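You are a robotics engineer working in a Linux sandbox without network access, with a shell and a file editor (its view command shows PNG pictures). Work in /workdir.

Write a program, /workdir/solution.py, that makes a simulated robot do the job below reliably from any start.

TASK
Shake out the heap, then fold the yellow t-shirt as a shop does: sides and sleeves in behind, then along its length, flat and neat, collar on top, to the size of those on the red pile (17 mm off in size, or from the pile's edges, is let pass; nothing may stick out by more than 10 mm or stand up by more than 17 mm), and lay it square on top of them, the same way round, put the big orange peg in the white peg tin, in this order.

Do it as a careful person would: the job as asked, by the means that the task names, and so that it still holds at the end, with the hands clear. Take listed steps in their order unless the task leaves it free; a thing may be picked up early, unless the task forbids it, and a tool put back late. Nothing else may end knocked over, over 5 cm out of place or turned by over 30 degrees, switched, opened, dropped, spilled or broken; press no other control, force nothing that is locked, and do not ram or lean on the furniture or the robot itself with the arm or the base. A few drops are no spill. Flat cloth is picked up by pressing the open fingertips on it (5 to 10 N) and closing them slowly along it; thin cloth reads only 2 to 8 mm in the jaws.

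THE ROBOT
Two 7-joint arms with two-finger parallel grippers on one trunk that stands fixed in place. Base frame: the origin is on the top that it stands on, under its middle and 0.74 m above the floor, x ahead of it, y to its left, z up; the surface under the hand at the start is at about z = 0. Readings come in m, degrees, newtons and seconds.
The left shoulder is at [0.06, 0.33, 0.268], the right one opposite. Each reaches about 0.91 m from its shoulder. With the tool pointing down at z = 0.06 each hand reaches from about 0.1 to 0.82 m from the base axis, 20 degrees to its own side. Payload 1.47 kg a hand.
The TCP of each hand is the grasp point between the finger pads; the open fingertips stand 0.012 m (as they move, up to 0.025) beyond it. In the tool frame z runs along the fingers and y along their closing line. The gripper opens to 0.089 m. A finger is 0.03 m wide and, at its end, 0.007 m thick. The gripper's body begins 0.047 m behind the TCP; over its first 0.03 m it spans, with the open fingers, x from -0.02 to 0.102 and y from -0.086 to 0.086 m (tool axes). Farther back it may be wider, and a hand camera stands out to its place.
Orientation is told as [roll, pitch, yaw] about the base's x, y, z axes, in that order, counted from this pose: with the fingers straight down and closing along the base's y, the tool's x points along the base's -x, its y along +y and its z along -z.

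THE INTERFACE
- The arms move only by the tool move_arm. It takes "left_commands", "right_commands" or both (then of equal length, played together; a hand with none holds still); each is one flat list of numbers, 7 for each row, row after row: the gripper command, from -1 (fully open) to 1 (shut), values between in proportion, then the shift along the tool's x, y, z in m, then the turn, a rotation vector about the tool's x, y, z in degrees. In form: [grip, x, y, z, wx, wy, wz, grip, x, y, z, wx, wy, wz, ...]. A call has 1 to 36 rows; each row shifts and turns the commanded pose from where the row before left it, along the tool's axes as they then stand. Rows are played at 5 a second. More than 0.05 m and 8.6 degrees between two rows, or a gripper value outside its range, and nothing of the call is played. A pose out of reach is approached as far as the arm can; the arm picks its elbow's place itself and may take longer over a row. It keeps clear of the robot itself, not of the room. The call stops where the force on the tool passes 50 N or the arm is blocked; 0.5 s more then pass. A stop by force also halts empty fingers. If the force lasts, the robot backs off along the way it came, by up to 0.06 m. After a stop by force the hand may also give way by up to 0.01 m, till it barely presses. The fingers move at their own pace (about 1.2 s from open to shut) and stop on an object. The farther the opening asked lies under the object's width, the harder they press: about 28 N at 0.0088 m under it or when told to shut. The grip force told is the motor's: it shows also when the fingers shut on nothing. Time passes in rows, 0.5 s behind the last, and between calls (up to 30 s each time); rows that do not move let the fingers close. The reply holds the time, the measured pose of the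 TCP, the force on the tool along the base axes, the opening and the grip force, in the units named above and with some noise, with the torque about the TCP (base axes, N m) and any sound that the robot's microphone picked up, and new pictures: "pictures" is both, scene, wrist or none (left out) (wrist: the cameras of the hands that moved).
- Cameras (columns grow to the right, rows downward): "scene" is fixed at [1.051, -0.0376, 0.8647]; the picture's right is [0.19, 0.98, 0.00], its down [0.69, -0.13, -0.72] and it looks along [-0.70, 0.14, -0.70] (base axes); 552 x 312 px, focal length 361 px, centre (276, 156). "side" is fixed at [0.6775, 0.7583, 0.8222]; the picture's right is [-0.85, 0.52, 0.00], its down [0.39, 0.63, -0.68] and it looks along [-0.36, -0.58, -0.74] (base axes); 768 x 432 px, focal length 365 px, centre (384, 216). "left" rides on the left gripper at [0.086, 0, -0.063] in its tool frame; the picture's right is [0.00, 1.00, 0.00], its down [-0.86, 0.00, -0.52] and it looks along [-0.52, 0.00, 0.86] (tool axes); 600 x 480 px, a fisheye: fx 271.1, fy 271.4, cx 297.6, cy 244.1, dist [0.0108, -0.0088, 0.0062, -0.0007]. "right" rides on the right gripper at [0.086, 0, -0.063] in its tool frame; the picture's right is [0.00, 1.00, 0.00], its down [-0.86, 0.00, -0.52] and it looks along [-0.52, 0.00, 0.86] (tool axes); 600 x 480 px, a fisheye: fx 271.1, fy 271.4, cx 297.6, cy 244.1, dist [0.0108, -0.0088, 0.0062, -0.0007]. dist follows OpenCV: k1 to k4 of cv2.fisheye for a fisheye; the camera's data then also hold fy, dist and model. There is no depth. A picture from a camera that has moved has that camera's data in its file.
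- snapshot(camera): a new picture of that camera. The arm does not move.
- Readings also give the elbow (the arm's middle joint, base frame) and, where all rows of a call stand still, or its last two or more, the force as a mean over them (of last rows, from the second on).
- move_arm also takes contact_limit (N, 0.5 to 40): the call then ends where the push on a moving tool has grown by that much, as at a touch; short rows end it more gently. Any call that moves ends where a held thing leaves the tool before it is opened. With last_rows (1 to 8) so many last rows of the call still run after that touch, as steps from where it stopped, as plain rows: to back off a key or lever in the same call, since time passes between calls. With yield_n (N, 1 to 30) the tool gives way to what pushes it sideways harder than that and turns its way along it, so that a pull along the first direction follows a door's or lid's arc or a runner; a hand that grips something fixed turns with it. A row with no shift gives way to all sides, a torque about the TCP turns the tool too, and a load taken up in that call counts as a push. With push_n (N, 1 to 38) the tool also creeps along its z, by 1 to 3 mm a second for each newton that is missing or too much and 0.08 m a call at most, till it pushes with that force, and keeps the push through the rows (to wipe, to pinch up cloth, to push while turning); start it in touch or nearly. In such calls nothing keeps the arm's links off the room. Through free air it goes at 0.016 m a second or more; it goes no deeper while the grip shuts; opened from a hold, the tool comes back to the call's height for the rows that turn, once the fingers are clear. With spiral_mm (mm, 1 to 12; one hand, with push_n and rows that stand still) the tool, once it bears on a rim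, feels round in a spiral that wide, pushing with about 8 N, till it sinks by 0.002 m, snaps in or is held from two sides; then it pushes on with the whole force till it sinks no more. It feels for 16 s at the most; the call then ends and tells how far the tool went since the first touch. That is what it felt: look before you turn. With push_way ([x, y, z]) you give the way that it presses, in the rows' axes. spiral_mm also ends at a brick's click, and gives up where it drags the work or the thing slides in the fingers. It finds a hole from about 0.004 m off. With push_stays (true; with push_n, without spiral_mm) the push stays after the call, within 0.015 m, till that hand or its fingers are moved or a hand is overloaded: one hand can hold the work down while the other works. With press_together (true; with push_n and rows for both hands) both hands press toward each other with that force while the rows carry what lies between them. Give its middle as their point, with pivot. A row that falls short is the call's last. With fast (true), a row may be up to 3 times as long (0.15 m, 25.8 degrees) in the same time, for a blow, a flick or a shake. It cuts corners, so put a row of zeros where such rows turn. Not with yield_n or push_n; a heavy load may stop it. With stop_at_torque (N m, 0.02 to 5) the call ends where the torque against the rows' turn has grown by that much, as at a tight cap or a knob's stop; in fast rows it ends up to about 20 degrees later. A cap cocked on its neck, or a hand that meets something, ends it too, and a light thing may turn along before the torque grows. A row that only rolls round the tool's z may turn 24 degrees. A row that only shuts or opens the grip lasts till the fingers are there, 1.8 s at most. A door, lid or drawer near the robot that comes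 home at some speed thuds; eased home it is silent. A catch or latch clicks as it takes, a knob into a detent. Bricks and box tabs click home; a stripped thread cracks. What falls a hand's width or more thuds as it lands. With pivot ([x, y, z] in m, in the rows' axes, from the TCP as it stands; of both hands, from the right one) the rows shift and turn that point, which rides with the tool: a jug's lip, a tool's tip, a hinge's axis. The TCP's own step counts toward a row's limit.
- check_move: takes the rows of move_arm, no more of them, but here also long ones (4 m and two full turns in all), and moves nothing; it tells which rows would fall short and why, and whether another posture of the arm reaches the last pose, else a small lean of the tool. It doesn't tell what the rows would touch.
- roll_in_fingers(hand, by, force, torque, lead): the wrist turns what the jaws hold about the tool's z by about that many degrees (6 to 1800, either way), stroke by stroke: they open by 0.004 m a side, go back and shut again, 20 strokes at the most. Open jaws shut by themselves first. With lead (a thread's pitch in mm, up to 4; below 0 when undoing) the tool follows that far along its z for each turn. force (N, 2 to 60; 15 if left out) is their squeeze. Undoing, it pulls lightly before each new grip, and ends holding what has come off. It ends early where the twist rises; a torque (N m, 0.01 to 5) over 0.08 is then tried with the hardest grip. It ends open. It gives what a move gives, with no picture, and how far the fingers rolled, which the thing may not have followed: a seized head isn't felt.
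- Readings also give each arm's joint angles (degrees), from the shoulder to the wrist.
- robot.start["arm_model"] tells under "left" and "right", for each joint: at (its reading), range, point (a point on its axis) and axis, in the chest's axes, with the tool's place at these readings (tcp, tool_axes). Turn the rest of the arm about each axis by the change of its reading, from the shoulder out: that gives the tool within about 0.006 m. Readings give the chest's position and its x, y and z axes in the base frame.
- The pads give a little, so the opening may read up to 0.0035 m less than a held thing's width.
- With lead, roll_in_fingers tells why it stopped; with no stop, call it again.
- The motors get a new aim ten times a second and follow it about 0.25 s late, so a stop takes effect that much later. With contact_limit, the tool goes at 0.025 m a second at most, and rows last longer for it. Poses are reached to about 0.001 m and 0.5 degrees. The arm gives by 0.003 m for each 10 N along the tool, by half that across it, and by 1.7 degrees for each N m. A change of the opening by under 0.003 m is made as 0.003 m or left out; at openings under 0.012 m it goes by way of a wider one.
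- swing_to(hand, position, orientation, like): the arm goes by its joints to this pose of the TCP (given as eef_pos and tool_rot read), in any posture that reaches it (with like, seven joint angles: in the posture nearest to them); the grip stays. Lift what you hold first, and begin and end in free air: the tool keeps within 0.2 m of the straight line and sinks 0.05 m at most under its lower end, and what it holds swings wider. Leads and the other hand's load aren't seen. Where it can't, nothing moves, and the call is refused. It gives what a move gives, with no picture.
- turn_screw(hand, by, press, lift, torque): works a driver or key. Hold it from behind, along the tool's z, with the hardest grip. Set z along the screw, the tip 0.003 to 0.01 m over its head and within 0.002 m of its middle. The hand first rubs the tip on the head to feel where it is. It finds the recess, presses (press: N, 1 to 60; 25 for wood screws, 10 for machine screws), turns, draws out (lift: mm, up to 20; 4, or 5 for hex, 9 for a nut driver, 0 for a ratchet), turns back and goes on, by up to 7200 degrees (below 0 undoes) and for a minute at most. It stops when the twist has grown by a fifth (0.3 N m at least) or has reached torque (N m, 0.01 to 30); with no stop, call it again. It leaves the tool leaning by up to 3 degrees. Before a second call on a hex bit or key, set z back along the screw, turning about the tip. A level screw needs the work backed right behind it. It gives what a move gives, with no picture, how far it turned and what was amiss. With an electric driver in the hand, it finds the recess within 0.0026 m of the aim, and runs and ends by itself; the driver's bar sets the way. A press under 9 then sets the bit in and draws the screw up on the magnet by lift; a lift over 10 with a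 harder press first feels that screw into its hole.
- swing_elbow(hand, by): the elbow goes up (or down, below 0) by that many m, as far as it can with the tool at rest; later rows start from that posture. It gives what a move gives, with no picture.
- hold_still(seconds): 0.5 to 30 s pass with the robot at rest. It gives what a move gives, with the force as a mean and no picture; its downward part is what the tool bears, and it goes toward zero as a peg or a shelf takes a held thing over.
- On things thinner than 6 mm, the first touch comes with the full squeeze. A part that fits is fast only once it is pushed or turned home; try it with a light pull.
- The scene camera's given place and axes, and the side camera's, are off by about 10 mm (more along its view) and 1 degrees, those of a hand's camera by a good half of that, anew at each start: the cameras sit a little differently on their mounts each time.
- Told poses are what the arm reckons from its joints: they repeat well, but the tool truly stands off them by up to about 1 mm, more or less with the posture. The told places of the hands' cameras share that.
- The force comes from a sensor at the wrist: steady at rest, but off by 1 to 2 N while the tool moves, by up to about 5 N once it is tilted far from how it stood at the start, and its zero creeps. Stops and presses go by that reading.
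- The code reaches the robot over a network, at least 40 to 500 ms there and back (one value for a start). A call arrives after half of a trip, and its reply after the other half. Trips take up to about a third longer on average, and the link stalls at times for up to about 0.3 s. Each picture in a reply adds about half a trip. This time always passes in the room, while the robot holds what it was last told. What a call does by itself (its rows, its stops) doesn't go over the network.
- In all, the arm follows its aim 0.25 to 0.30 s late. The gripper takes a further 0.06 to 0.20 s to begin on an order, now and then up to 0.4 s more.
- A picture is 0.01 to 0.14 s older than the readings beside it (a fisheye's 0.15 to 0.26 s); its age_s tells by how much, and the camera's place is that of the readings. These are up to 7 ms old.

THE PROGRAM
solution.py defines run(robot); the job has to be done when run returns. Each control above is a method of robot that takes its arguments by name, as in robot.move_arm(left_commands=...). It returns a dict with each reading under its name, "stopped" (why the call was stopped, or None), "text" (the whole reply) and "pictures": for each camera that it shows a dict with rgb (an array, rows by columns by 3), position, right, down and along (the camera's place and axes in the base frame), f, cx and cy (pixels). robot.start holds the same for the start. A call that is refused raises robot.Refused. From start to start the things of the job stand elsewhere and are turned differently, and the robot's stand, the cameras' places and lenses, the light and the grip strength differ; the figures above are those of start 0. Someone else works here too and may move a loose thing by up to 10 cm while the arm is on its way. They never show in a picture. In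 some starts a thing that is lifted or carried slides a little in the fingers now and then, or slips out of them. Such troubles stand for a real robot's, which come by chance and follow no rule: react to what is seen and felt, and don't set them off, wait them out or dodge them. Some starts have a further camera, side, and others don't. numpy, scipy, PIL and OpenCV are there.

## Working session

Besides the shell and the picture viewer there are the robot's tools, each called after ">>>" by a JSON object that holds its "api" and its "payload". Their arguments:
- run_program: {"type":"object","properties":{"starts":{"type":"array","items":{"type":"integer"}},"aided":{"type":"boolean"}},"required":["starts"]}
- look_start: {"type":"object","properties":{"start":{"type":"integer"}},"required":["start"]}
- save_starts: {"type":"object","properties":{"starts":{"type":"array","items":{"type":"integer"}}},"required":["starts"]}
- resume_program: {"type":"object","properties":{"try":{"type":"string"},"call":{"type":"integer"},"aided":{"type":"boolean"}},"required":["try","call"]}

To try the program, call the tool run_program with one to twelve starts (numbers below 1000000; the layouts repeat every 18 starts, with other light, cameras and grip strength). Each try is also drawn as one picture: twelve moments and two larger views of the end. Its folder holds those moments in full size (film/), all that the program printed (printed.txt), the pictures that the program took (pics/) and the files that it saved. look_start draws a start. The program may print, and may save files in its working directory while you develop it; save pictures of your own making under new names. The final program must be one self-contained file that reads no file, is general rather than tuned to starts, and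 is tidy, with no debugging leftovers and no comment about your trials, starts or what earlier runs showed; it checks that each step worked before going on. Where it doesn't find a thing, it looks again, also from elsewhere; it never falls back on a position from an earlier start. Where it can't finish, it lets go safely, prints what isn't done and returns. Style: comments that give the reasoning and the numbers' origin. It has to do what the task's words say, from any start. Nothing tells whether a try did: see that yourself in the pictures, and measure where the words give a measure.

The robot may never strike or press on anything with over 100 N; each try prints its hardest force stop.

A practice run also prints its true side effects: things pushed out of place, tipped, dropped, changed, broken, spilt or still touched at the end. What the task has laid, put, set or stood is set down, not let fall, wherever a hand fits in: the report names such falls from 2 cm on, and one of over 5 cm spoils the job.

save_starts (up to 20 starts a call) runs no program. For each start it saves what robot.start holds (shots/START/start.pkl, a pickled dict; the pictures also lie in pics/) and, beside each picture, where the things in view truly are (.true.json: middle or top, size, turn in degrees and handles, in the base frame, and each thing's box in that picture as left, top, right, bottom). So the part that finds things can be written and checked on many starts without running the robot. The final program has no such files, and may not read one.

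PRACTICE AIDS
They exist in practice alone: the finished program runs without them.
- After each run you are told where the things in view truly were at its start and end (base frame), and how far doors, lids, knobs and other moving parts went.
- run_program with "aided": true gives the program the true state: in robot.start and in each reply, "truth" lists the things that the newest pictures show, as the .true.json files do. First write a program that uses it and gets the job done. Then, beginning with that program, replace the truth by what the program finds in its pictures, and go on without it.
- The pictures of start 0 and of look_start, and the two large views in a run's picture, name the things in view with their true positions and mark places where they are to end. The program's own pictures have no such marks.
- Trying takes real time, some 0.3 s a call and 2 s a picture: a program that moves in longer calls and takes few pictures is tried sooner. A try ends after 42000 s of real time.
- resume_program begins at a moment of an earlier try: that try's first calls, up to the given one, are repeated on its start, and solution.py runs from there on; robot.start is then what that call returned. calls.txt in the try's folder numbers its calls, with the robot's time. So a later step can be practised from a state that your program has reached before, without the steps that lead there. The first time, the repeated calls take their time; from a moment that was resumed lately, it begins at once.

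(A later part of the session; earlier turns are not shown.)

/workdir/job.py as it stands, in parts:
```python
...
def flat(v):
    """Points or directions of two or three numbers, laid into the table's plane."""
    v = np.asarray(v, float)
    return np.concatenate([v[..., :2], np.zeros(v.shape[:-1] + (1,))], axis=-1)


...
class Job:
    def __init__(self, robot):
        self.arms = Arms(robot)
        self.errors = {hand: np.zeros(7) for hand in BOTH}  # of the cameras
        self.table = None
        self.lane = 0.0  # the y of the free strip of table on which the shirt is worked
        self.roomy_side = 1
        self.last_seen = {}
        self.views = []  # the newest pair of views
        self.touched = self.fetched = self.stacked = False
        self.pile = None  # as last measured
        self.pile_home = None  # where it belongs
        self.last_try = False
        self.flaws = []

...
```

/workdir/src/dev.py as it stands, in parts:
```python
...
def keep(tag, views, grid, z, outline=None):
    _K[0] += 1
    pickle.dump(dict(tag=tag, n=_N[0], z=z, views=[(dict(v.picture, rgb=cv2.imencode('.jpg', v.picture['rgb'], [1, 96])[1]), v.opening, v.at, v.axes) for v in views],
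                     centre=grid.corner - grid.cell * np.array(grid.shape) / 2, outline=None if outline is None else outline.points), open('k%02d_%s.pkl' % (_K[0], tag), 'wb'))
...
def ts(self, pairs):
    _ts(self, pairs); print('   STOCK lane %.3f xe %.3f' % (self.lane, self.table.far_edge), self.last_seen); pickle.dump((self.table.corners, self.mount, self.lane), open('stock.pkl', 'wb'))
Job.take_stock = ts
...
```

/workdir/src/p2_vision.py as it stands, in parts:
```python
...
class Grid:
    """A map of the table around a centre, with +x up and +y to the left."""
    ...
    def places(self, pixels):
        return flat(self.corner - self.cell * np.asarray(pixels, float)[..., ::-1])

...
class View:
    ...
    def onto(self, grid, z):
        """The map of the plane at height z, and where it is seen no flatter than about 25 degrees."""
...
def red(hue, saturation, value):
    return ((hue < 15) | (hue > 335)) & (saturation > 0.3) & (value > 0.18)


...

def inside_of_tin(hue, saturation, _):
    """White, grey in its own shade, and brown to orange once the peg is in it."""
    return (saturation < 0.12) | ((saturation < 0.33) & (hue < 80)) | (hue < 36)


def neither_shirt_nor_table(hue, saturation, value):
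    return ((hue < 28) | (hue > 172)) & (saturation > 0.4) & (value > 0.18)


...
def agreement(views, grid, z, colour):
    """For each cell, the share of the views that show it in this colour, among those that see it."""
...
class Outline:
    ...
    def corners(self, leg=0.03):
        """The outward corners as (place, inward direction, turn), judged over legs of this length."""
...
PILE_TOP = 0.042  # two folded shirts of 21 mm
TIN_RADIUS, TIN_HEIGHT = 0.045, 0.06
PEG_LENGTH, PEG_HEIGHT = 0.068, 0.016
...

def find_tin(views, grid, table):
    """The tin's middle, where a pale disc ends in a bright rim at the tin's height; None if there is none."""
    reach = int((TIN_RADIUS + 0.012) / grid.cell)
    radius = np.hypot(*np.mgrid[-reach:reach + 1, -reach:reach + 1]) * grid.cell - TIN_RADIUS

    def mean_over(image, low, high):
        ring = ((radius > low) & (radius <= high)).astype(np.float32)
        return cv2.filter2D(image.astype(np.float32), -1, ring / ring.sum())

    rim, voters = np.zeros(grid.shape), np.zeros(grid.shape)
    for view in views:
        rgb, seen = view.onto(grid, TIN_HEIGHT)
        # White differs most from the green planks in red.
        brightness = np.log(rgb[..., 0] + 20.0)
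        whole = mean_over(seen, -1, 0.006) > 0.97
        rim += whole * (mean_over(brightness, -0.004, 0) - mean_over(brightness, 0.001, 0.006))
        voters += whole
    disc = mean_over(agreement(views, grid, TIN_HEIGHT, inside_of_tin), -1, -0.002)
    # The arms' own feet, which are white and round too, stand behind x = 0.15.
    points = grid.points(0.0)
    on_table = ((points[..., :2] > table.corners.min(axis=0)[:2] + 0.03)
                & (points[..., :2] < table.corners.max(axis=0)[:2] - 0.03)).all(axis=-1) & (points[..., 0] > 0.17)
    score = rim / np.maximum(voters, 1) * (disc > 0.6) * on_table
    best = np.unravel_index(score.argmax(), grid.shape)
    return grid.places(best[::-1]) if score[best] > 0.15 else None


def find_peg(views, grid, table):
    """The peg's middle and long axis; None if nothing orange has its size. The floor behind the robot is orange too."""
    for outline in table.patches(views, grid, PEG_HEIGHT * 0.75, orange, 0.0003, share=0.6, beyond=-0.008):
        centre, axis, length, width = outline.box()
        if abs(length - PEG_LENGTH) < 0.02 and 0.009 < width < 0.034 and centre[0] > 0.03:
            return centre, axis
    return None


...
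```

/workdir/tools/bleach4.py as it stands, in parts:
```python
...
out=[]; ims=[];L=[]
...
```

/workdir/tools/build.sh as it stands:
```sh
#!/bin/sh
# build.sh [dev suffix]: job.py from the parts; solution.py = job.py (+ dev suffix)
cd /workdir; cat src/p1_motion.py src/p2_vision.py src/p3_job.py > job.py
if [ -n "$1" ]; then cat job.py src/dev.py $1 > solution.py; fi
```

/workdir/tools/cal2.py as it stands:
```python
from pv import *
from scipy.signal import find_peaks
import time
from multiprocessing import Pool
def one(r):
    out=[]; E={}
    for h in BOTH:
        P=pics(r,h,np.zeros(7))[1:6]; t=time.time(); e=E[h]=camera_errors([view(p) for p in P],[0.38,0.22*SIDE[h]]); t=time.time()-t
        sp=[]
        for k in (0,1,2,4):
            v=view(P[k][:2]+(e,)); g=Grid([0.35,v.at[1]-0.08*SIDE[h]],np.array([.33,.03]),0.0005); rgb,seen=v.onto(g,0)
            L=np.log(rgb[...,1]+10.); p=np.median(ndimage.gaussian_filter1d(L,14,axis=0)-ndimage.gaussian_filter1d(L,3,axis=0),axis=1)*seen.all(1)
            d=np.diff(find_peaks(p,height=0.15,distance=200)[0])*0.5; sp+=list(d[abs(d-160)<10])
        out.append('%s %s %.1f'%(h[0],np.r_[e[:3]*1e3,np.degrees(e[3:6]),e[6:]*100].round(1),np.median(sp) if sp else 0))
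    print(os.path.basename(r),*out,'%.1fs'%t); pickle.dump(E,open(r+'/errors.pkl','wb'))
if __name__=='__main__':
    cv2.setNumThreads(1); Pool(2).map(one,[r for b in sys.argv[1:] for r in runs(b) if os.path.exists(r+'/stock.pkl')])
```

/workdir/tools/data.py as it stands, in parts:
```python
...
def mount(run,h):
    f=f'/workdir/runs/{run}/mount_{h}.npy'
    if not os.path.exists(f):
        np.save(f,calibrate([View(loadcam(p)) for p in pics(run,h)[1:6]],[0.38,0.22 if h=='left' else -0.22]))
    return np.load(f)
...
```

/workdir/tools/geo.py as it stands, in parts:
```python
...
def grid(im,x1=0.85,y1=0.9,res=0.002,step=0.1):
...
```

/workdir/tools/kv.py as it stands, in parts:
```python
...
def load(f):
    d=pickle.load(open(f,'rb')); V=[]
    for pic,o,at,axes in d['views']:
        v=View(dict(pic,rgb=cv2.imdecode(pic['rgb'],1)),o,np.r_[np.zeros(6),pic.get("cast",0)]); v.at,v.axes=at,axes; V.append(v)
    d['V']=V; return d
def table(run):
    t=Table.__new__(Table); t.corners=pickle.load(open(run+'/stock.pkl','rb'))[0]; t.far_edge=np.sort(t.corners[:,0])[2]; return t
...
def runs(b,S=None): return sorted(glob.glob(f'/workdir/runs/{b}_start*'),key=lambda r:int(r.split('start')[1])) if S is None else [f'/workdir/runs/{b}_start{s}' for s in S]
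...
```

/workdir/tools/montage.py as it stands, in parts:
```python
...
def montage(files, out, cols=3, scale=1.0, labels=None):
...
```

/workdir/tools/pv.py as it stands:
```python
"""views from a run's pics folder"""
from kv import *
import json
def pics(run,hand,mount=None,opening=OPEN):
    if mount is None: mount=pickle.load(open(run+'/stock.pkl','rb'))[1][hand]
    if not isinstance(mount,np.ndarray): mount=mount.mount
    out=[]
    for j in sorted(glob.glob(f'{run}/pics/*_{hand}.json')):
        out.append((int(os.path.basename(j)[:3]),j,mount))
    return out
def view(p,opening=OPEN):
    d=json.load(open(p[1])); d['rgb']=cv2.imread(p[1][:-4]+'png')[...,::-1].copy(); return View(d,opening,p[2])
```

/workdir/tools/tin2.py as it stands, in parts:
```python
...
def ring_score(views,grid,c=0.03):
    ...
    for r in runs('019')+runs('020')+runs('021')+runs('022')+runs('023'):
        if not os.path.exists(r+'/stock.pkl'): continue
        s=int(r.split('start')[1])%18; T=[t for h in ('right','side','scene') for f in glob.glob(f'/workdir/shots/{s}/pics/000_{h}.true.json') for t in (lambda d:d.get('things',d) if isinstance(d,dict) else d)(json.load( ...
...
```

```bash
cd /workdir; python3 - <<'E'
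import re
s=open('tools/pv.py').read()
s=s.replace("""    if mount is None: mount=pickle.load(open(run+'/stock.pkl','rb'))[1][hand]
    if not isinstance(mount,np.ndarray): mount=mount.mount
""","""    if mount is None: mount=pickle.load(open(run+'/errors.pkl','rb'))[hand] if os.path.exists(run+'/errors.pkl') else pickle.load(open(run+'/stock.pkl','rb'))[1][hand]
""")
open('tools/pv.py','w').write(s)
s=open('src/dev.py').read()
s=s.replace("self.mount","self.errors")
s=s.replace("rgb=cv2.imencode('.jpg', v.picture['rgb'], [1, 96])[1])","rgb=cv2.imencode('.jpg', v.rgb, [1, 96])[1])")
open('src/dev.py','w').write(s)
E
cd tools; (time python3 cal2.py 019 020 021) 2>&1 | tail -50
```

```text
019_start0 l [-2.6 -0.7 -3.2  0.2 -0.4  0.8  9.5] 160.2 r [-0.3  0.1 -0.3  0.5 -0.2 -0.1 13.1] 159.5 2.1s
019_start1 l [ 3.1 -1.7 -7.8 -0.6 -0.7  0.6  0.5] 160.5 r [  0.4   3.1 -10.6  -0.2  -0.8   0.   -0.1] 159.5 2.1s
019_start2 l [ 2.9  1.2 -5.5 -0.2 -0.3  0.3  3.4] 160.0 r [-2.1  0.5  4.  -0.1  0.1 -0.2 10.3] 159.2 1.9s
019_start3 l [ 4.5  2.1  1.4  0.1  0.1 -0.5  9.9] 160.2 r [ -1.1   3.8 -15.   -0.2   0.5   0.2   9.5] 159.2 1.6s
019_start17 l [  5.1  -3.4  -2.8  -0.6  -0.1   1.  -13.1] 160.5 r [ -0.2   1.   -1.4  -0.1   0.6  -0.8 -11.5] 160.5 2.0s
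020_start0 l [-2.7 -0.6 -3.6  0.2 -0.4  0.8  9.5] 160.2 r [-0.2  0.1  0.5  0.6 -0.2 -0.2 13.1] 159.0 2.2s
020_start1 l [ 3.  -1.6 -7.8 -0.6 -0.7  0.7  0.5] 160.0 r [  0.6   3.1 -11.3  -0.2  -0.8   0.1  -0. ] 159.8 2.1s
020_start2 l [ 2.6  0.9 -5.1 -0.2 -0.3  0.1  3.4] 159.5 r [-2.1  0.4  3.9 -0.1  0.1 -0.2 10.4] 159.5 2.1s
020_start9 l [ 2.5  1.3  1.5  0.1 -0.2 -0.1 10.5] 159.5 r [-2.6 10.3 -5.9 -0.5 -0.1 -1.1 10.1] 161.0 2.2s
020_start10 l [-3.  -2.6 14.8  0.2  0.6  0.1 -7.4] 160.0 r [ 1.2  5.9  0.7  0.5 -0.6  0.1 -6.5] 160.5 1.8s
020_start13 l [-1.7  5.7  6.8  0.1 -0.3  0.2 -3. ] 0.0 r [-5.6 -5.8 -2.5 -0.3  0.5  0.1 -1.6] 159.0 2.0s
020_start16 l [-4.2  1.8  1.3 -0.7 -0.2 -0.5  6.9] 158.5 r [-0.8 -0.9 11.  -0.1 -0.1 -0.1 -7.9] 159.0 2.1s
021_start19 l [ 1.6  0.1 -3.2 -0.2 -0.6  1.  -4.3] 160.0 r [ 0.2 -0.5 -5.8  0.1  0.  -0.1 -8.3] 159.8 2.0s
021_start27 l [  0.4  -7.1 -16.6  -0.2  -0.3   0.1   3.1] 160.5 r [ 0.   0.6 10.4  0.2  0.4 -0.4 -2.4] 159.5 1.7s
019_start4 l [ 4.8  0.5 -5.8  0.4  0.1  1.   0.1] 159.5 r [ 0.3 -4.5  2.6 -0.1 -0.3 -0.7  2.4] 159.5 2.1s
019_start6 l [-1.1  7.2  5.3 -0.1 -0.1  0.4 -6.1] 159.0 r [-2.7 -3.4 16.7 -0.2 -0.2 -0.4 -1.3] 160.0 1.9s
019_start10 l [-2.9 -2.6 14.6  0.2  0.6  0.1 -7.4] 160.0 r [ 0.8  6.1  0.2  0.5 -0.5 -0.  -6.5] 161.0 1.9s
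019_start14 l [-1.4  8.  -7.6 -0.2 -0.4  0.4  4.5] 159.5 r [ 1.3  4.2  6.6  0.4 -0.1 -0.1  4. ] 159.5 2.0s
020_start3 l [ 4.7  2.3  1.6  0.1 -0.  -0.2  9.8] 160.2 r [ -1.1   3.9 -15.   -0.2   0.6  -0.1   9.4] 159.0 2.0s
020_start4 l [ 4.9 -0.  -5.7  0.3  0.1  0.9  0.2] 159.5 r [ 0.1 -4.6  1.8 -0.1 -0.3 -0.7  2.4] 160.0 2.1s
020_start5 l [ -6.2  -1.7 -14.7  -0.5   0.5  -0.2   8.6] 159.5 r [  0.9   1.5 -11.5  -0.   -0.2  -0.5   6.3] 159.5 2.1s
020_start7 l [-2.5  2.  -4.8 -0.5  0.1 -0.2  7.2] 159.8 r [  2.1   2.3 -11.2  -0.2  -0.   -0.4   7.6] 160.2 2.1s
020_start17 l [  4.8  -3.8  -1.6  -0.7  -0.1   1.1 -13.1] 160.0 r [  0.    0.9  -1.   -0.1   0.5  -0.5 -11.5] 160.0 2.0s
021_start1 l [ 2.8 -1.8 -7.9 -0.6 -0.7  0.5  0.6] 160.0 r [  0.4   3.2 -11.4  -0.2  -0.8   0.1   0. ] 159.8 1.9s
021_start4 l [ 4.8  0.3 -5.2  0.4  0.1  1.   0.2] 159.5 r [ 0.3 -4.8  1.8 -0.1 -0.4 -0.3  2.4] 160.0 1.9s
021_start8 l [ 4.1  8.4  7.5 -0.3 -0.6 -0.2 10.4] 161.2 r [ 1.5  4.5  3.1  0.2 -0.4 -0.3  6.3] 160.0 2.1s
021_start9 l [ 2.3  1.2  1.3  0.1 -0.2 -0.2 10.5] 159.5 r [-2.2 10.2 -6.6 -0.6 -0.3 -0.7 10.1] 161.0 2.0s
021_start10 l [-2.7 -1.8 13.8  0.3  0.6  0.1 -7.4] 160.2 r [ 1.2  5.6  3.1  0.5 -0.6  0.1 -6.5] 159.5 1.6s
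021_start13 l [-1.6  5.9  6.3  0.1 -0.3  0.1 -2.9] 0.0 r [-5.5 -5.9 -2.8 -0.3  0.5  0.2 -1.5] 159.0 1.6s
021_start16 l [-4.   1.7  1.8 -0.7 -0.3 -0.6  6.8] 158.8 r [-0.6 -0.9 11.  -0.1 -0.1  0.1 -8. ] 159.0 1.5s

real	1m9.602s
user	2m5.664s
sys	0m4.285s
```

```bash
cd /workdir/tools; sed -i "s/if not os.path.exists(r+'\/stock.pkl'): continue/if not os.path.exists(r+'\/errors.pkl'): continue/" tin2.py; time python3 tin2.py
```

```text
54 [[0.521 0.579 0.608 0.809 0.848 0.868 0.87 ]
 [0.338 0.342 0.353 0.392 0.453 0.474 0.504]]
('023_start121', 'survey', np.float64(0.5208009212102331), np.float64(0.44223956381587737), array([ 0.304, -0.638], dtype=float32))
('020_start16', 'survey', np.float64(0.5785115965393359), np.float64(0.3944244745121003), array([ 0.664, -0.574], dtype=float32))
('022_start15', 'survey', np.float64(0.5851688446365234), np.float64(0.408462845931032), array([ 0.218, -0.54 ], dtype=float32))
('022_start13', 'survey', np.float64(0.5870866907358685), np.float64(0.4480535175631356), array([ 0.306, -0.644], dtype=float32))
('021_start13', 'survey', np.float64(0.5881357218562497), np.float64(0.4611892437538554), array([ 0.304, -0.648], dtype=float32))
('020_start13', 'survey', np.float64(0.5991438117625615), np.float64(0.4564731676608347), array([ 0.304, -0.648], dtype=float32))
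('021_start16', 'survey', np.float64(0.6274611429907115), np.float64(0.42178181294278594), array([ 0.174, -0.748], dtype=float32))
('023_start119', 'survey', np.float64(0.6594908528951657), np.float64(0.37958050121571185), array([ 0.218, -0.55 ], dtype=float32))
('021_start8', 'survey', np.float64(0.666676804112179), np.float64(0.50388731365126), array([ 0.236, -0.618], dtype=float32))
('023_start118', 'survey', np.float64(0.8503913465715579), np.float64(0.47398073381827627), array([0.238, 0.582], dtype=float32))
('022_start8', 'survey', np.float64(0.7019880771679338), np.float64(0.4664637605045291), array([ 0.236, -0.618], dtype=float32))
('021_start13', 'survey', np.float64(0.5881357218562497), np.float64(0.4611892437538554), array([ 0.304, -0.648], dtype=float32))
('020_start13', 'survey', np.float64(0.5991438117625615), np.float64(0.4564731676608347), array([ 0.304, -0.648], dtype=float32))
('019_start0', 'survey', np.float64(0.7758574832833504), np.float64(0.4546282781277586), array([0.316, 0.534], dtype=float32))
1006 [[0.374 0.645 0.722 0.814 0.872 0.899 0.915]
 [0.    0.    0.296 0.351 0.424 0.468 0.535]]
('020_start9', '142_right.json', np.float64(0.3741847427456705), np.float64(0.2731106645139191), array([ 0.345, -0.429], dtype=float32))
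('020_start9', '146_right.json', np.float64(0.4276343840934258), np.float64(0.29808466909128306), array([ 0.335, -0.523], dtype=float32))
('021_start9', '021_right.json', np.float64(0.4843601474896832), np.float64(0.2633908061915199), array([ 0.364, -0.427], dtype=float32))
('023_start121', '247_right.json', np.float64(0.5400889142585231), np.float64(0.3859663174941331), array([ 0.289, -0.5  ], dtype=float32))
('023_start121', '246_right.json', np.float64(0.6027688308754258), np.float64(0.37055826928737867), array([ 0.271, -0.478], dtype=float32))
('022_start15', '144_right.json', np.float64(0.6214346410754769), np.float64(0.3974516156152139), array([ 0.579, -0.481], dtype=float32))
('022_start15', '145_right.json', np.float64(0.6449107912278225), np.float64(0.3070266806181011), array([ 0.362, -0.426], dtype=float32))
('023_start115', '358_right.json', np.float64(0.6484955164306305), np.float64(0.3057664224310408), array([ 0.296, -0.108], dtype=float32))
('023_start117', '332_right.json', np.float64(0.8599906790368331), np.float64(0.5350044742301728), array([ 0.521, -0.483], dtype=float32))
('023_start117', '205_left.json', nan, np.float64(0.5263398315154664), array([0.41 , 0.249], dtype=float32))
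('022_start14', '044_right.json', nan, np.float64(0.5251371866935185), array([ 0.251, -0.142], dtype=float32))
('022_start0', '144_right.json', np.float64(0.7633201196842555), np.float64(0.5194185388368395), array([ 0.171, -0.394], dtype=float32))
('023_start112', '373_right.json', nan, np.float64(0.5093141830664356), array([ 0.424, -0.169], dtype=float32))
('023_start112', '248_right.json', nan, np.float64(0.5071391204968562), array([ 0.425, -0.169], dtype=float32))
real	2m52.958s
user	2m43.026s
sys	0m8.765s
```

```bash
cd /workdir/tools; python3 - <<'E'
from tin2 import *
rows=pickle.load(open('/tmp/tin.pkl','rb'))
Q=sorted([r for r in rows if r[1]!='survey' and r[2]==r[2]],key=lambda r:r[2])[:8]
ims=[cv2.imread(f'/workdir/runs/{r[0]}/pics/{r[1][:-4]}png') for r in Q]
montage(ims,'/workdir/view/a.png',4,0.7,['%s %s %.2f'%r[:3] for r in Q])
E
```

```text
(no output)
```

View /workdir/view/a.png

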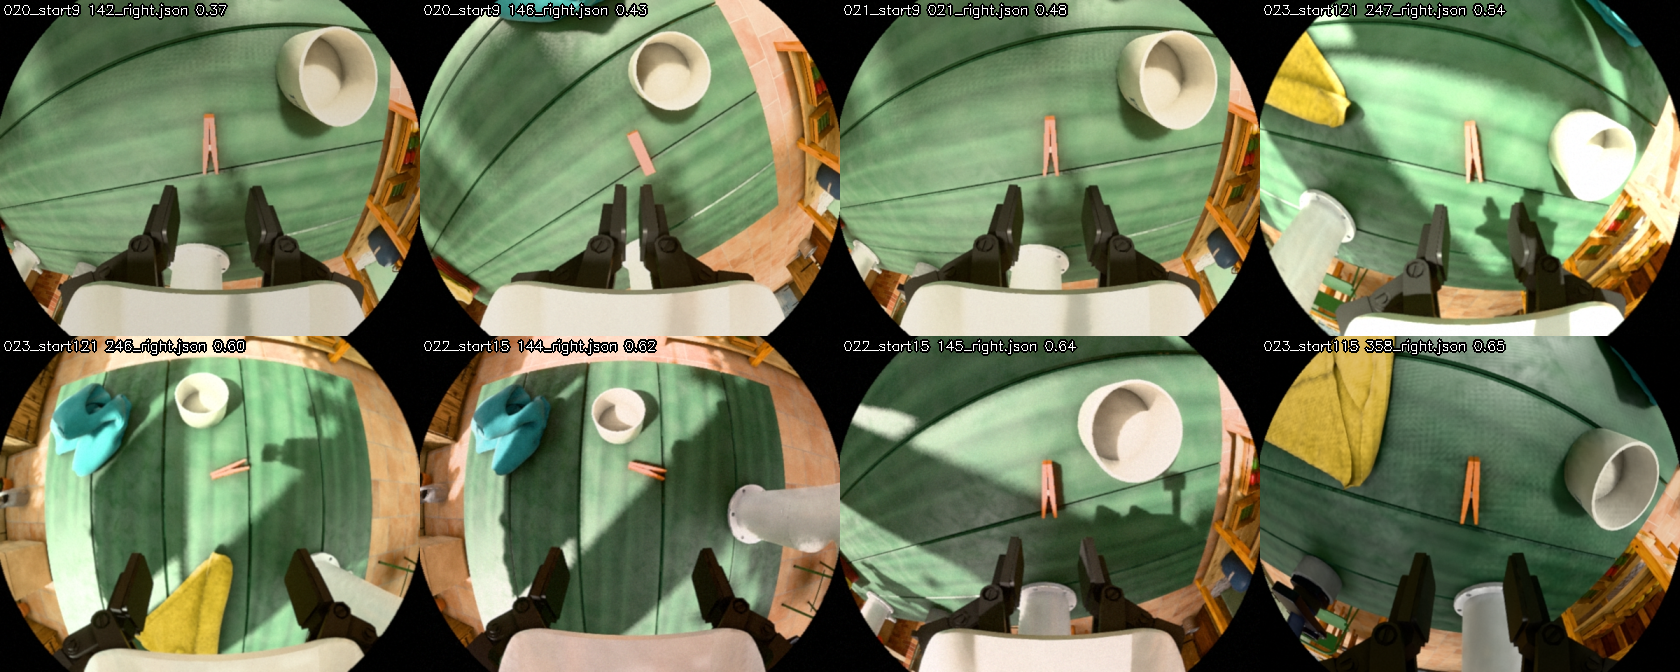

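```bash
cd /workdir/tools; python3 - <<'E'
import tin2
from tin2 import *
for s in range(18):
    T=[t for h in ('right','side','scene') for f in glob.glob(f'/workdir/shots/{s}/pics/000_{h}.true.json') for t in json.load(open(f))['things'] if 'tin' in t['name']][0]
    print(s,{k:v for k,v in T.items() if k not in('name','box')})
for r,k in (('020_start9',['142','146']),('023_start121',['246','247']),('022_start15',['144','145'])):
    P=[p for p in pics('/workdir/runs/'+r,'right') if '%03d'%p[0] in k]
    for p in P:
        v=view(p); out=[]
        for R in (0.041,0.042,0.043,0.044,0.045,0.046,0.047,0.048):
            tin2.TIN_RADIUS=R; sc,n=ring_score([v],Grid(v.at,0.25,0.001)); out.append(sc.max())
        print(r,p[0],np.round(out,2),v.at)
E
```

```text
0 {'top': [0.376, -0.403, 0.004], 'size': [0.058, 0.058], 'yaw': 172.0}
1 {'top': [0.372, -0.382, 0.004], 'size': [0.058, 0.058], 'yaw': -163.0}
2 {'top': [0.324, -0.349, 0.004], 'size': [0.058, 0.058], 'yaw': 161.0}
3 {'top': [0.399, -0.333, 0.004], 'size': [0.058, 0.058], 'yaw': -173.0}
4 {'top': [0.42, -0.354, 0.004], 'size': [0.058, 0.058], 'yaw': -151.0}
5 {'top': [0.341, -0.543, 0.004], 'size': [0.058, 0.058], 'yaw': 21.0}
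6 {'top': [0.39, -0.268, 0.004], 'size': [0.058, 0.058], 'yaw': 177.0}
7 {'top': [0.331, -0.358, 0.004], 'size': [0.058, 0.058], 'yaw': -178.0}
8 {'top': [0.398, -0.558, 0.004], 'size': [0.058, 0.058], 'yaw': -179.0}
9 {'top': [0.366, -0.536, 0.004], 'size': [0.058, 0.058], 'yaw': 156.0}
10 {'top': [0.266, -0.276, 0.004], 'size': [0.058, 0.058], 'yaw': 161.0}
11 {'top': [0.368, -0.626, 0.004], 'size': [0.058, 0.058], 'yaw': 142.0}
12 {'top': [0.297, -0.671, 0.004], 'size': [0.058, 0.058], 'yaw': -124.0}
13 {'top': [0.294, -0.683, 0.004], 'size': [0.058, 0.058], 'yaw': -70.0}
14 {'top': [0.3, -0.32, 0.004], 'size': [0.058, 0.058], 'yaw': -145.0}
15 {'top': [0.344, -0.507, 0.004], 'size': [0.058, 0.058], 'yaw': -157.0}
16 {'top': [0.433, -0.628, 0.004], 'size': [0.058, 0.058], 'yaw': -176.0}
17 {'top': [0.315, -0.302, 0.004], 'size': [0.058, 0.058], 'yaw': -172.0}
020_start9 142 [0.4  0.42 0.45 0.46 0.45 0.43 0.44 0.44] [ 0.387 -0.424  0.206]
020_start9 146 [0.3  0.32 0.33 0.35 0.37 0.54 0.73 0.78] [ 0.395 -0.481  0.275]
023_start121 246 [0.37 0.37 0.37 0.45 0.57 0.61 0.59 0.54] [ 0.283 -0.498  0.342]
023_start121 247 [0.34 0.32 0.32 0.38 0.49 0.53 0.5  0.44] [ 0.336 -0.528  0.198]
022_start15 144 [0.36 0.34 0.31 0.44 0.58 0.63 0.61 0.58] [ 0.326 -0.35   0.353]
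022_start15 145 [0.43 0.41 0.4  0.41 0.6  0.64 0.59 0.53] [ 0.383 -0.442  0.21 ]
```

```bash
cd /workdir/tools; cat > tin3.py <<'E'
import tin2
from tin2 import *
from multiprocessing import Pool
def one(r):
    s=int(r.split('start')[1])%18; T=[t for h in ('right','side','scene') for f in glob.glob(f'/workdir/shots/{s}/pics/000_{h}.true.json') for t in json.load(open(f))['things'] if 'tin' in t['name']][0]
    tin=flat(T['top']); V=[view(p) for p in pics(r,'right')[1:]]
    V=[v for v in V if np.linalg.norm(flat(v.at)-tin)<0.25]; V=V[:4]+V[4:][-6:]
    g=Grid(tin,0.08,0.001); best=(0,)
    if not V: return
    for H in np.arange(0.05,0.08,0.003):
        for R in np.arange(0.042,0.052,0.001):
            tin2.TIN_RADIUS=R; tin2.TIN_HEIGHT=H; sc,n=ring_score(V,g); sc=sc*(n>=n.max()*0.6)
            if sc.max()>best[0]: best=(sc.max(),R,H,*(g.places(np.unravel_index(sc.argmax(),g.shape)[::-1])-tin)[:2],n.max())
    print(s,os.path.basename(r),np.round(best,4),flush=True)
if __name__=='__main__':
    cv2.setNumThreads(1); Pool(2).map(one,[r for b in ('020','022','023') for r in runs(b) if os.path.exists(r+'/errors.pkl')],1)
E
time python3 tin3.py | sort -n
```

```text
0 020_start0 [ 0.747  0.046  0.059 -0.001  0.    10.   ]
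0 022_start0 [ 0.755  0.046  0.059 -0.001  0.    10.   ]
0 023_start108 [ 0.787  0.046  0.059  0.001 -0.001 10.   ]
1 020_start1 [ 0.728  0.046  0.062  0.001 -0.001  8.   ]
1 022_start1 [ 0.827  0.046  0.062  0.001 -0.001 10.   ]
2 020_start2 [ 0.829  0.046  0.059  0.     0.    10.   ]
2 023_start110 [ 0.82   0.046  0.059 -0.001  0.    10.   ]
3 020_start3 [ 0.769  0.045  0.062  0.001  0.001 10.   ]
3 022_start3 [ 0.775  0.046  0.062  0.001  0.    10.   ]
4 020_start4 [ 0.84   0.046  0.062  0.     0.001 10.   ]
4 023_start112 [ 0.153  0.042  0.059  0.026 -0.076  6.   ]
5 020_start5 [0.818 0.046 0.059 0.002 0.    2.   ]
5 023_start113 [ 0.786  0.046  0.059  0.001  0.    10.   ]
6 022_start6 [ 0.704  0.046  0.059  0.002 -0.001 10.   ]
6 023_start114 [ 0.735  0.046  0.062  0.     0.    10.   ]
7 020_start7 [ 0.734  0.046  0.059  0.003  0.    10.   ]
7 023_start115 [ 0.734  0.046  0.062 -0.001  0.    10.   ]
8 022_start8 [0.754 0.046 0.059 0.    0.001 9.   ]
9 020_start9 [ 0.554  0.046  0.059  0.003 -0.002  7.   ]
9 023_start117 [ 0.778  0.046  0.059  0.001 -0.001 10.   ]
10 020_start10 [ 0.791  0.046  0.062  0.001  0.001 10.   ]
10 022_start10 [ 0.762  0.046  0.059  0.001  0.    10.   ]
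10 023_start118 [ 0.853  0.046  0.059  0.     0.001 10.   ]
11 022_start11 [0.759 0.046 0.056 0.    0.    8.   ]
11 023_start119 [ 0.771  0.046  0.059  0.002 -0.001  4.   ]
12 022_start12 [ 0.766  0.046  0.059  0.002  0.    10.   ]
13 020_start13 [0.763 0.046 0.059 0.002 0.    7.   ]
13 022_start13 [ 0.785  0.046  0.059  0.001 -0.001  9.   ]
13 023_start121 [0.696 0.046 0.062 0.    0.    8.   ]
14 022_start14 [ 0.801  0.046  0.059  0.001  0.001 10.   ]
15 022_start15 [ 0.622  0.046  0.059  0.002 -0.001  9.   ]
16 020_start16 [0.788 0.046 0.059 0.002 0.    9.   ]
16 023_start124 [0.749 0.046 0.059 0.    0.001 9.   ]
17 020_start17 [ 0.802  0.046  0.059  0.002  0.    10.   ]
17 022_start17 [ 0.816  0.046  0.059  0.002  0.    10.   ]
17 023_start125 [ 0.803  0.046  0.059 -0.001  0.    10.   ]
real	3m2.010s
user	5m43.359s
sys	0m6.091s
```

```bash
cd /workdir/tools; cat cal3.py | head -40; python3 - <<'E'
from tin2 import *
r='/workdir/runs/023_start112'
P=pics(r,'right'); tin=np.array([0.42,-0.354,0])
Q=[p for p in P[1:] if np.linalg.norm(flat(view(p).at)-tin)<0.25]
print([p[0] for p in Q])
Q=Q[:4]+Q[-8:]
montage([view(p).rgb[...,::-1].copy() for p in Q],'/workdir/view/a.png',4,0.65,[str(p[0]) for p in Q])
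print(pickle.load(open(r+'/errors.pkl','rb')))
rows=pickle.load(open('/tmp/tin.pkl','rb'))
print([x for x in rows if x[0]=='023_start112' and x[2]==x[2]])
E
```

```text
from pv import *
from scipy.signal import find_peaks
import job
def mk(p,e):
    d=json.load(open(p[1])); d['rgb']=cv2.imread(p[1][:-4]+'png')[...,::-1].copy(); d['dist']=list(np.array(d['dist'])+[e[7],0,0,0]); d['fy']*=1+e[8]; d['cx']+=e[9]*271; d['cy']+=e[10]*271
    return View(d,OPEN,np.r_[e[:7],0])
def maps_of(P,e,grid,blur):
    out=[]
    for p in P:
        rgb,seen=mk(p,e).onto(grid,0.); seen&=morph(morph(green(*hsv(rgb)),cv2.MORPH_CLOSE,3),cv2.MORPH_ERODE,3)
        g=np.log(rgb[...,1].astype(np.float32)+12); g=smooth(g,seen,blur)-smooth(g,seen,2.5*blur); g/=np.sqrt(smooth(g**2,seen,5*blur)+1e-4)
        out.append((g,morph(seen,cv2.MORPH_ERODE,int(blur)+2)))
    return out
SIG=np.array([.006]*3+[.01]*3+[.02,.02,.01,.01,.01])
def fit(P,e,free,grid):
    for blur in (2.5,1.5,1.5,1,1):
        M=maps_of(P,e,grid,blur); J=[]
        for k in free:
            d=np.zeros(len(e)); d[k]=SIG[k]*0.1; J.append([(a[0]-b[0])/(2*d[k]) for a,b in zip(maps_of(P,e+d,grid,blur),maps_of(P,e-d,grid,blur))])
        pairs=[(i,j,M[i][1]&M[j][1]) for i,j in itertools.combinations(range(len(P)),2)]
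        r=np.concatenate([(M[i][0]-M[j][0])[m] for i,j,m in pairs]); A=np.array([np.concatenate([(Jk[i]-Jk[j])[m] for i,j,m in pairs]) for Jk in J]).T
        W=A.T/(1+(r/0.8)**2); pr=20*np.diag(SIG[free]**-2); e=e.copy(); e[free]+=np.linalg.solve(W@A+pr,-1.5*W@r-pr@e[free])
    return e,np.mean(np.log(1+(r/0.8)**2))
def spacing(P,e,h):
    sp=[]
    for k in (0,1,2,4):
        v=mk(P[k],e); g=Grid([0.35,v.at[1]-0.08*SIDE[h]],np.array([.33,.03]),0.0005); rgb,seen=v.onto(g,0)
        L=np.log(rgb[...,1]+10.); p=np.median(ndimage.gaussian_filter1d(L,14,axis=0)-ndimage.gaussian_filter1d(L,3,axis=0),axis=1)*seen.all(1)
        d=np.diff(find_peaks(p,height=0.15,distance=200)[0])*0.5; sp+=list(d[abs(d-160)<10])
    return np.array(sp)
if __name__=='__main__':
  for r,h in (('023_start115','right'),('022_start15','right')):
    r='/workdir/runs/'+r; P=pics(r,h)[1:6]; e0=np.r_[P[0][2],np.zeros(5)]; grid=Grid([0.38,0.22*SIDE[h]],np.array([.3,.36]),.002)
    for free in ([],[6],[7],[6,7],[6,7,8,9,10]):
        e,c=fit(P,e0,[0,1,2,3,4,5]+free,grid); print(free,np.r_[e[:3]*1e3,np.degrees(e[3:6]),e[6:]*100].round(1),'%.4f'%c,spacing(P,e,h))
[5, 6, 7, 9, 10, 43, 46, 47, 50, 51, 53, 55, 56, 57, 59, 60, 66, 72, 82, 84, 85, 87, 89, 90, 92, 93, 94, 95, 96, 98, 103, 108, 118, 120, 121, 122, 125, 126, 127, 128, 129, 131, 132, 133, 139, 143, 152, 155, 156, 157, 159, 160, 163, 164, 165, 166, 167, 168, 174, 178, 204, 205, 207, 212, 214, 215, 217, 218, 219, 221, 222, 223, 227, 231, 239, 246, 247, 248, 252, 254, 255, 259, 260, 261, 262, 263, 264, 269, 274, 281, 288, 289, 290, 294, 296, 297, 301, 302, 303, 304, 305, 306, 311, 315, 323, 329, 330, 331, 337, 339, 340, 342, 343, 344, 345, 346, 347, 353, 357, 364, 371, 372, 373, 377, 379, 380, 383, 384, 385, 386, 387, 389, 394, 398, 405, 412, 413, 414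, 418, 420, 421, 424, 425, 426, 427, 428, 429, 435, 439, 446, 453, 454, 455, 460, 462, 463, 465, 466, 467, 468, 469, 470, 476, 480, 487]
{'left': array([-0.004,  0.006, -0.011,  0.002,  0.001,  0.011, -0.047]), 'right': array([-0.002, -0.005,  0.002,  0.007, -0.002, -0.019, -0.279])}
[('023_start112', 'survey', np.float64(0.8644964246003459), np.float64(0.3533960378689329), array([0.242, 0.492], dtype=float32)), ('023_start112', '090_right.json', np.float64(0.7099563636045478), np.float64(0.32082734254075806), array([ 0.661, -0.341], dtype=float32)), ('023_start112', '159_right.json', np.float64(0.7944544502760336), np.float64(0.3487439961192), array([ 0.577, -0.28 ], dtype=float32)), ('023_start112', '297_right.json', np.float64(0.7204054800912849), np.float64(0.3313624672915294), array([ 0.66 , -0.333], dtype=float32)), ('023_start112', '421_right.json', np.float64(0.7387662115544551), np.float64(0.32879389556008753), array([ 0.319, -0.306], dtype=float32)), ('023_start112', '466_right.json', np.float64(0.787364298665892), np.float64(0.30127405990259265), array([ 0.354, -0.236], dtype=float32))]
```

View /workdir/view/a.png

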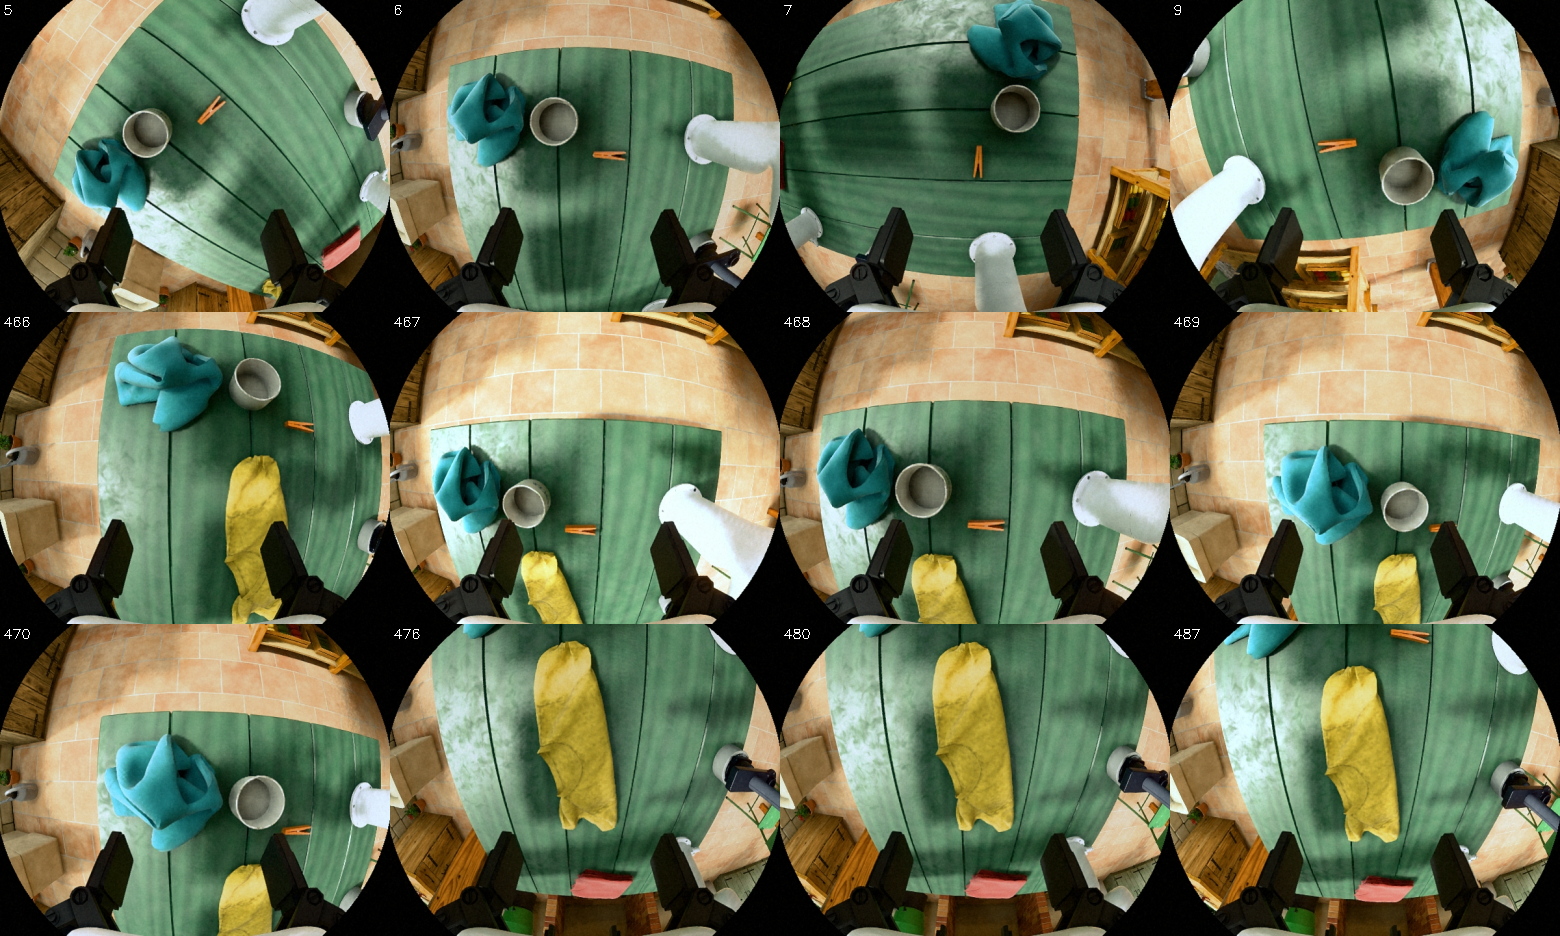

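```bash
cd /workdir; python3 - <<'E'
s=open('src/p2_vision.py').read()
a=s.index('def find_tin('); b=s.index('def find_peg(')
s=s[:a]+'''def find_tin(views, grid, table):
    """The tin's middle, where a disc ends in a round, bright rim at the tin's height; None if there is none.

    The rim scores the share of it at which the light falls off outward: 0.6 to 0.9, and anything else under 0.5.
    """
    reach = int((TIN_RADIUS + 0.006) / grid.cell)
    spokes = np.mgrid[-reach:reach + 1, -reach:reach + 1] * grid.cell
    radius = np.hypot(*spokes) + 1e-9
    ring, disc = np.exp(-((radius - TIN_RADIUS) / 0.002) ** 2), 1.0 * (radius < TIN_RADIUS)
    rim, voters = np.zeros(grid.shape), np.zeros(grid.shape)
    for view in views:
        rgb, seen = view.onto(grid, TIN_HEIGHT)
        # White differs most from the green planks in red.
        slope = np.gradient(cv2.GaussianBlur(np.log(rgb[..., 0] + 20.0), (0, 0), 0.8))
        slope /= np.hypot(*slope) + 0.03
        whole = cv2.filter2D(1.0 * seen, -1, ring / ring.sum()) > 0.97
        rim -= whole * sum(cv2.filter2D(s, -1, ring / ring.sum() * spoke / radius) for s, spoke in zip(slope, spokes))
        voters += whole
    dyed = cv2.filter2D(agreement(views, grid, TIN_HEIGHT, cloth_or_planks), -1, disc / disc.sum())
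    # The arms' own feet, which are white and round too, stand behind x = 0.15.
    points = grid.points(0.0)
    on_table = ((points[..., :2] > table.corners.min(axis=0)[:2] + 0.03)
                & (points[..., :2] < table.corners.max(axis=0)[:2] - 0.03)).all(axis=-1) & (points[..., 0] > 0.17)
    score = rim / np.maximum(voters, 1) * (dyed < 0.5) * on_table
    best = np.unravel_index(score.argmax(), grid.shape)
    return grid.places(best[::-1]) if score[best] > 0.5 else None


'''+s[b:]
a=s.index('def inside_of_tin'); b=s.index('def neither_shirt')
s=s[:a]+'''def cloth_or_planks(hue, saturation, _):
    """None of what the tin shows: it is white, grey or brown in its own shade, and orange round the peg."""
    return ((hue < 8) | (hue > 40)) & (saturation > np.where(hue > 90, 0.15, 0.45))


'''+s[b:]
s=s.replace('TIN_RADIUS, TIN_HEIGHT = 0.045, 0.06','TIN_RADIUS, TIN_HEIGHT = 0.046, 0.06')
open('src/p2_vision.py','w').write(s)
E
sh tools/build.sh; cd tools; cat > tin4.py <<'E'
from pv import *
import job, inspect
from multiprocessing import Pool
src=inspect.getsource(job.find_tin).split('    score = ')[0]+'    return rim/np.maximum(voters,1)*on_table, dyed, voters'
exec(src.replace('def find_tin','def parts'))
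def one(r):
    rows=[]; s=int(r.split('start')[1])%18; T=[t for h in ('right','side','scene') for f in glob.glob(f'/workdir/shots/{s}/pics/000_{h}.true.json') for t in json.load(open(f))['things'] if 'tin' in t['name']][0]
    tin=flat(T['top']); tb=table(r)
    def ev(V,g,tag):
        sc,dy,n=parts(V,g,tb); d=np.linalg.norm(g.points(0.)-tin,axis=-1); near=d<0.03; vis=(n*(d<0.004)).max()>0
        a=np.unravel_index((sc*near).argmax(),g.shape); f=sc*~near*(dy<0.5); b=np.unravel_index(f.argmax(),g.shape)
        gg=Grid(tin,0.034,0.001); hp=agreement(V,gg,PEG_HEIGHT,lambda h,s,_:(h<36)&(s>0.6))[np.linalg.norm(gg.points(0.)-tin,axis=-1)<0.034].mean()
        rows.append((os.path.basename(r),tag,sc[a] if vis else np.nan,dy[a] if vis else np.nan,f[b],d[a] if vis else np.nan,hp,g.points(0.)[b][:2]))
    L,R=pics(r,'left'),pics(r,'right')
    ev([view(p) for p in L[1:6]+R[1:6]],Grid([0.4,0],np.array([.4,.9]),0.002),'survey')
    for Q in (L[6:],R[6:]):
        for k in list(range(0,len(Q)-8,12))+list(range(max(0,len(Q)-8),len(Q))):
            v=view(Q[k]); ev([v],Grid(v.at,np.array([.3,.3]),0.0015),os.path.basename(Q[k][1]))
    return rows
if __name__=='__main__':
    cv2.setNumThreads(1); rows=sum(Pool(2).map(one,[r for b in ('019','020','021','022','023') for r in runs(b) if os.path.exists(r+'/errors.pkl')],1),[])
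    pickle.dump(rows,open('/tmp/tin.pkl','wb'))
    for tag in (True,False):
        Q=[r for r in rows if (r[1]=='survey')==tag]; A=np.array([r[2:6] for r in Q]); print(len(A),np.nanpercentile(A,[0,2,10,50,90,98,100],axis=0).T)
        for key in (lambda r:r[2],lambda r:-r[3]): [print(*r[:2],np.round(r[2:7],3)) for r in sorted([r for r in Q if r[2]==r[2]],key=key)[:5]]; print()
        [print(*r[:2],np.round(r[2:7],3),r[7]) for r in sorted(Q,key=lambda r:-r[4])[:6]]
E
time python3 tin4.py
```

```text
54 [[ 0.548  0.614  0.69   0.822  0.863  0.875  0.883]
 [-0.     0.     0.001  0.004  0.024  0.104  0.109]
 [ 0.239  0.244  0.267  0.323  0.43   0.437  0.463]
 [ 0.     0.     0.     0.002  0.003  0.004  0.004]]
023_start121 survey [0.548 0.002 0.391 0.001 0.   ]
022_start13 survey [0.613 0.001 0.434 0.004 0.   ]
021_start13 survey [0.615 0.001 0.437 0.002 0.   ]
022_start15 survey [0.624 0.    0.314 0.002 0.   ]
020_start13 survey [ 0.625 -0.     0.434  0.002  0.   ]

020_start16 survey [0.689 0.109 0.371 0.003 0.   ]
021_start16 survey [0.72  0.104 0.422 0.001 0.   ]
023_start112 survey [0.883 0.1   0.325 0.    0.   ]
023_start117 survey [0.808 0.045 0.412 0.004 0.   ]
023_start119 survey [0.757 0.036 0.332 0.003 0.   ]

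021_start8 survey [0.691 0.02  0.463 0.002 0.   ] [ 0.236 -0.62 ]
021_start13 survey [0.615 0.001 0.437 0.002 0.   ] [ 0.304 -0.648]
022_start8 survey [0.721 0.015 0.434 0.002 0.   ] [ 0.234 -0.624]
022_start11 survey [0.828 0.003 0.434 0.004 0.   ] [ 0.672 -0.622]
020_start13 survey [ 0.625 -0.     0.434  0.002  0.   ] [ 0.304 -0.648]
022_start13 survey [0.613 0.001 0.434 0.004 0.   ] [ 0.304 -0.654]
957 [[ 0.308  0.653  0.742  0.808  0.862  0.884  0.909]
 [-0.    -0.     0.     0.008  0.051  0.111  0.212]
 [ 0.     0.     0.173  0.28   0.358  0.401  0.442]
 [ 0.     0.     0.001  0.001  0.003  0.005  0.012]]
020_start9 142_right.json [0.308 0.025 0.173 0.007 0.   ]
021_start9 021_right.json [0.481 0.013 0.196 0.001 0.   ]
022_start11 143_right.json [0.529 0.031 0.201 0.005 0.   ]
023_start121 247_right.json [0.556 0.003 0.353 0.001 0.   ]
020_start9 146_right.json [0.601 0.    0.293 0.012 0.   ]

023_start112 380_right.json [0.774 0.212 0.268 0.002 0.   ]
021_start16 018_right.json [0.757 0.206 0.232 0.001 0.   ]
023_start117 324_right.json [0.819 0.126 0.227 0.001 0.   ]
020_start16 138_right.json [0.852 0.119 0.396 0.001 0.   ]
023_start112 215_right.json [0.772 0.117 0.287 0.001 0.   ]

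022_start12 138_left.json [  nan   nan 0.442   nan 0.   ] [0.445 0.14 ]
023_start114 338_left.json [  nan   nan 0.437   nan 0.   ] [0.418 0.401]
022_start12 139_left.json [  nan   nan 0.434   nan 0.   ] [0.448 0.141]
022_start12 133_left.json [  nan   nan 0.433   nan 0.   ] [0.448 0.141]
023_start119 182_right.json [  nan   nan 0.432   nan 0.   ] [ 0.482 -0.088]
023_start117 046_right.json [  nan   nan 0.431   nan 0.   ] [ 0.5   -0.116]
real	1m29.573s
user	2m47.951s
sys	0m6.569s
```

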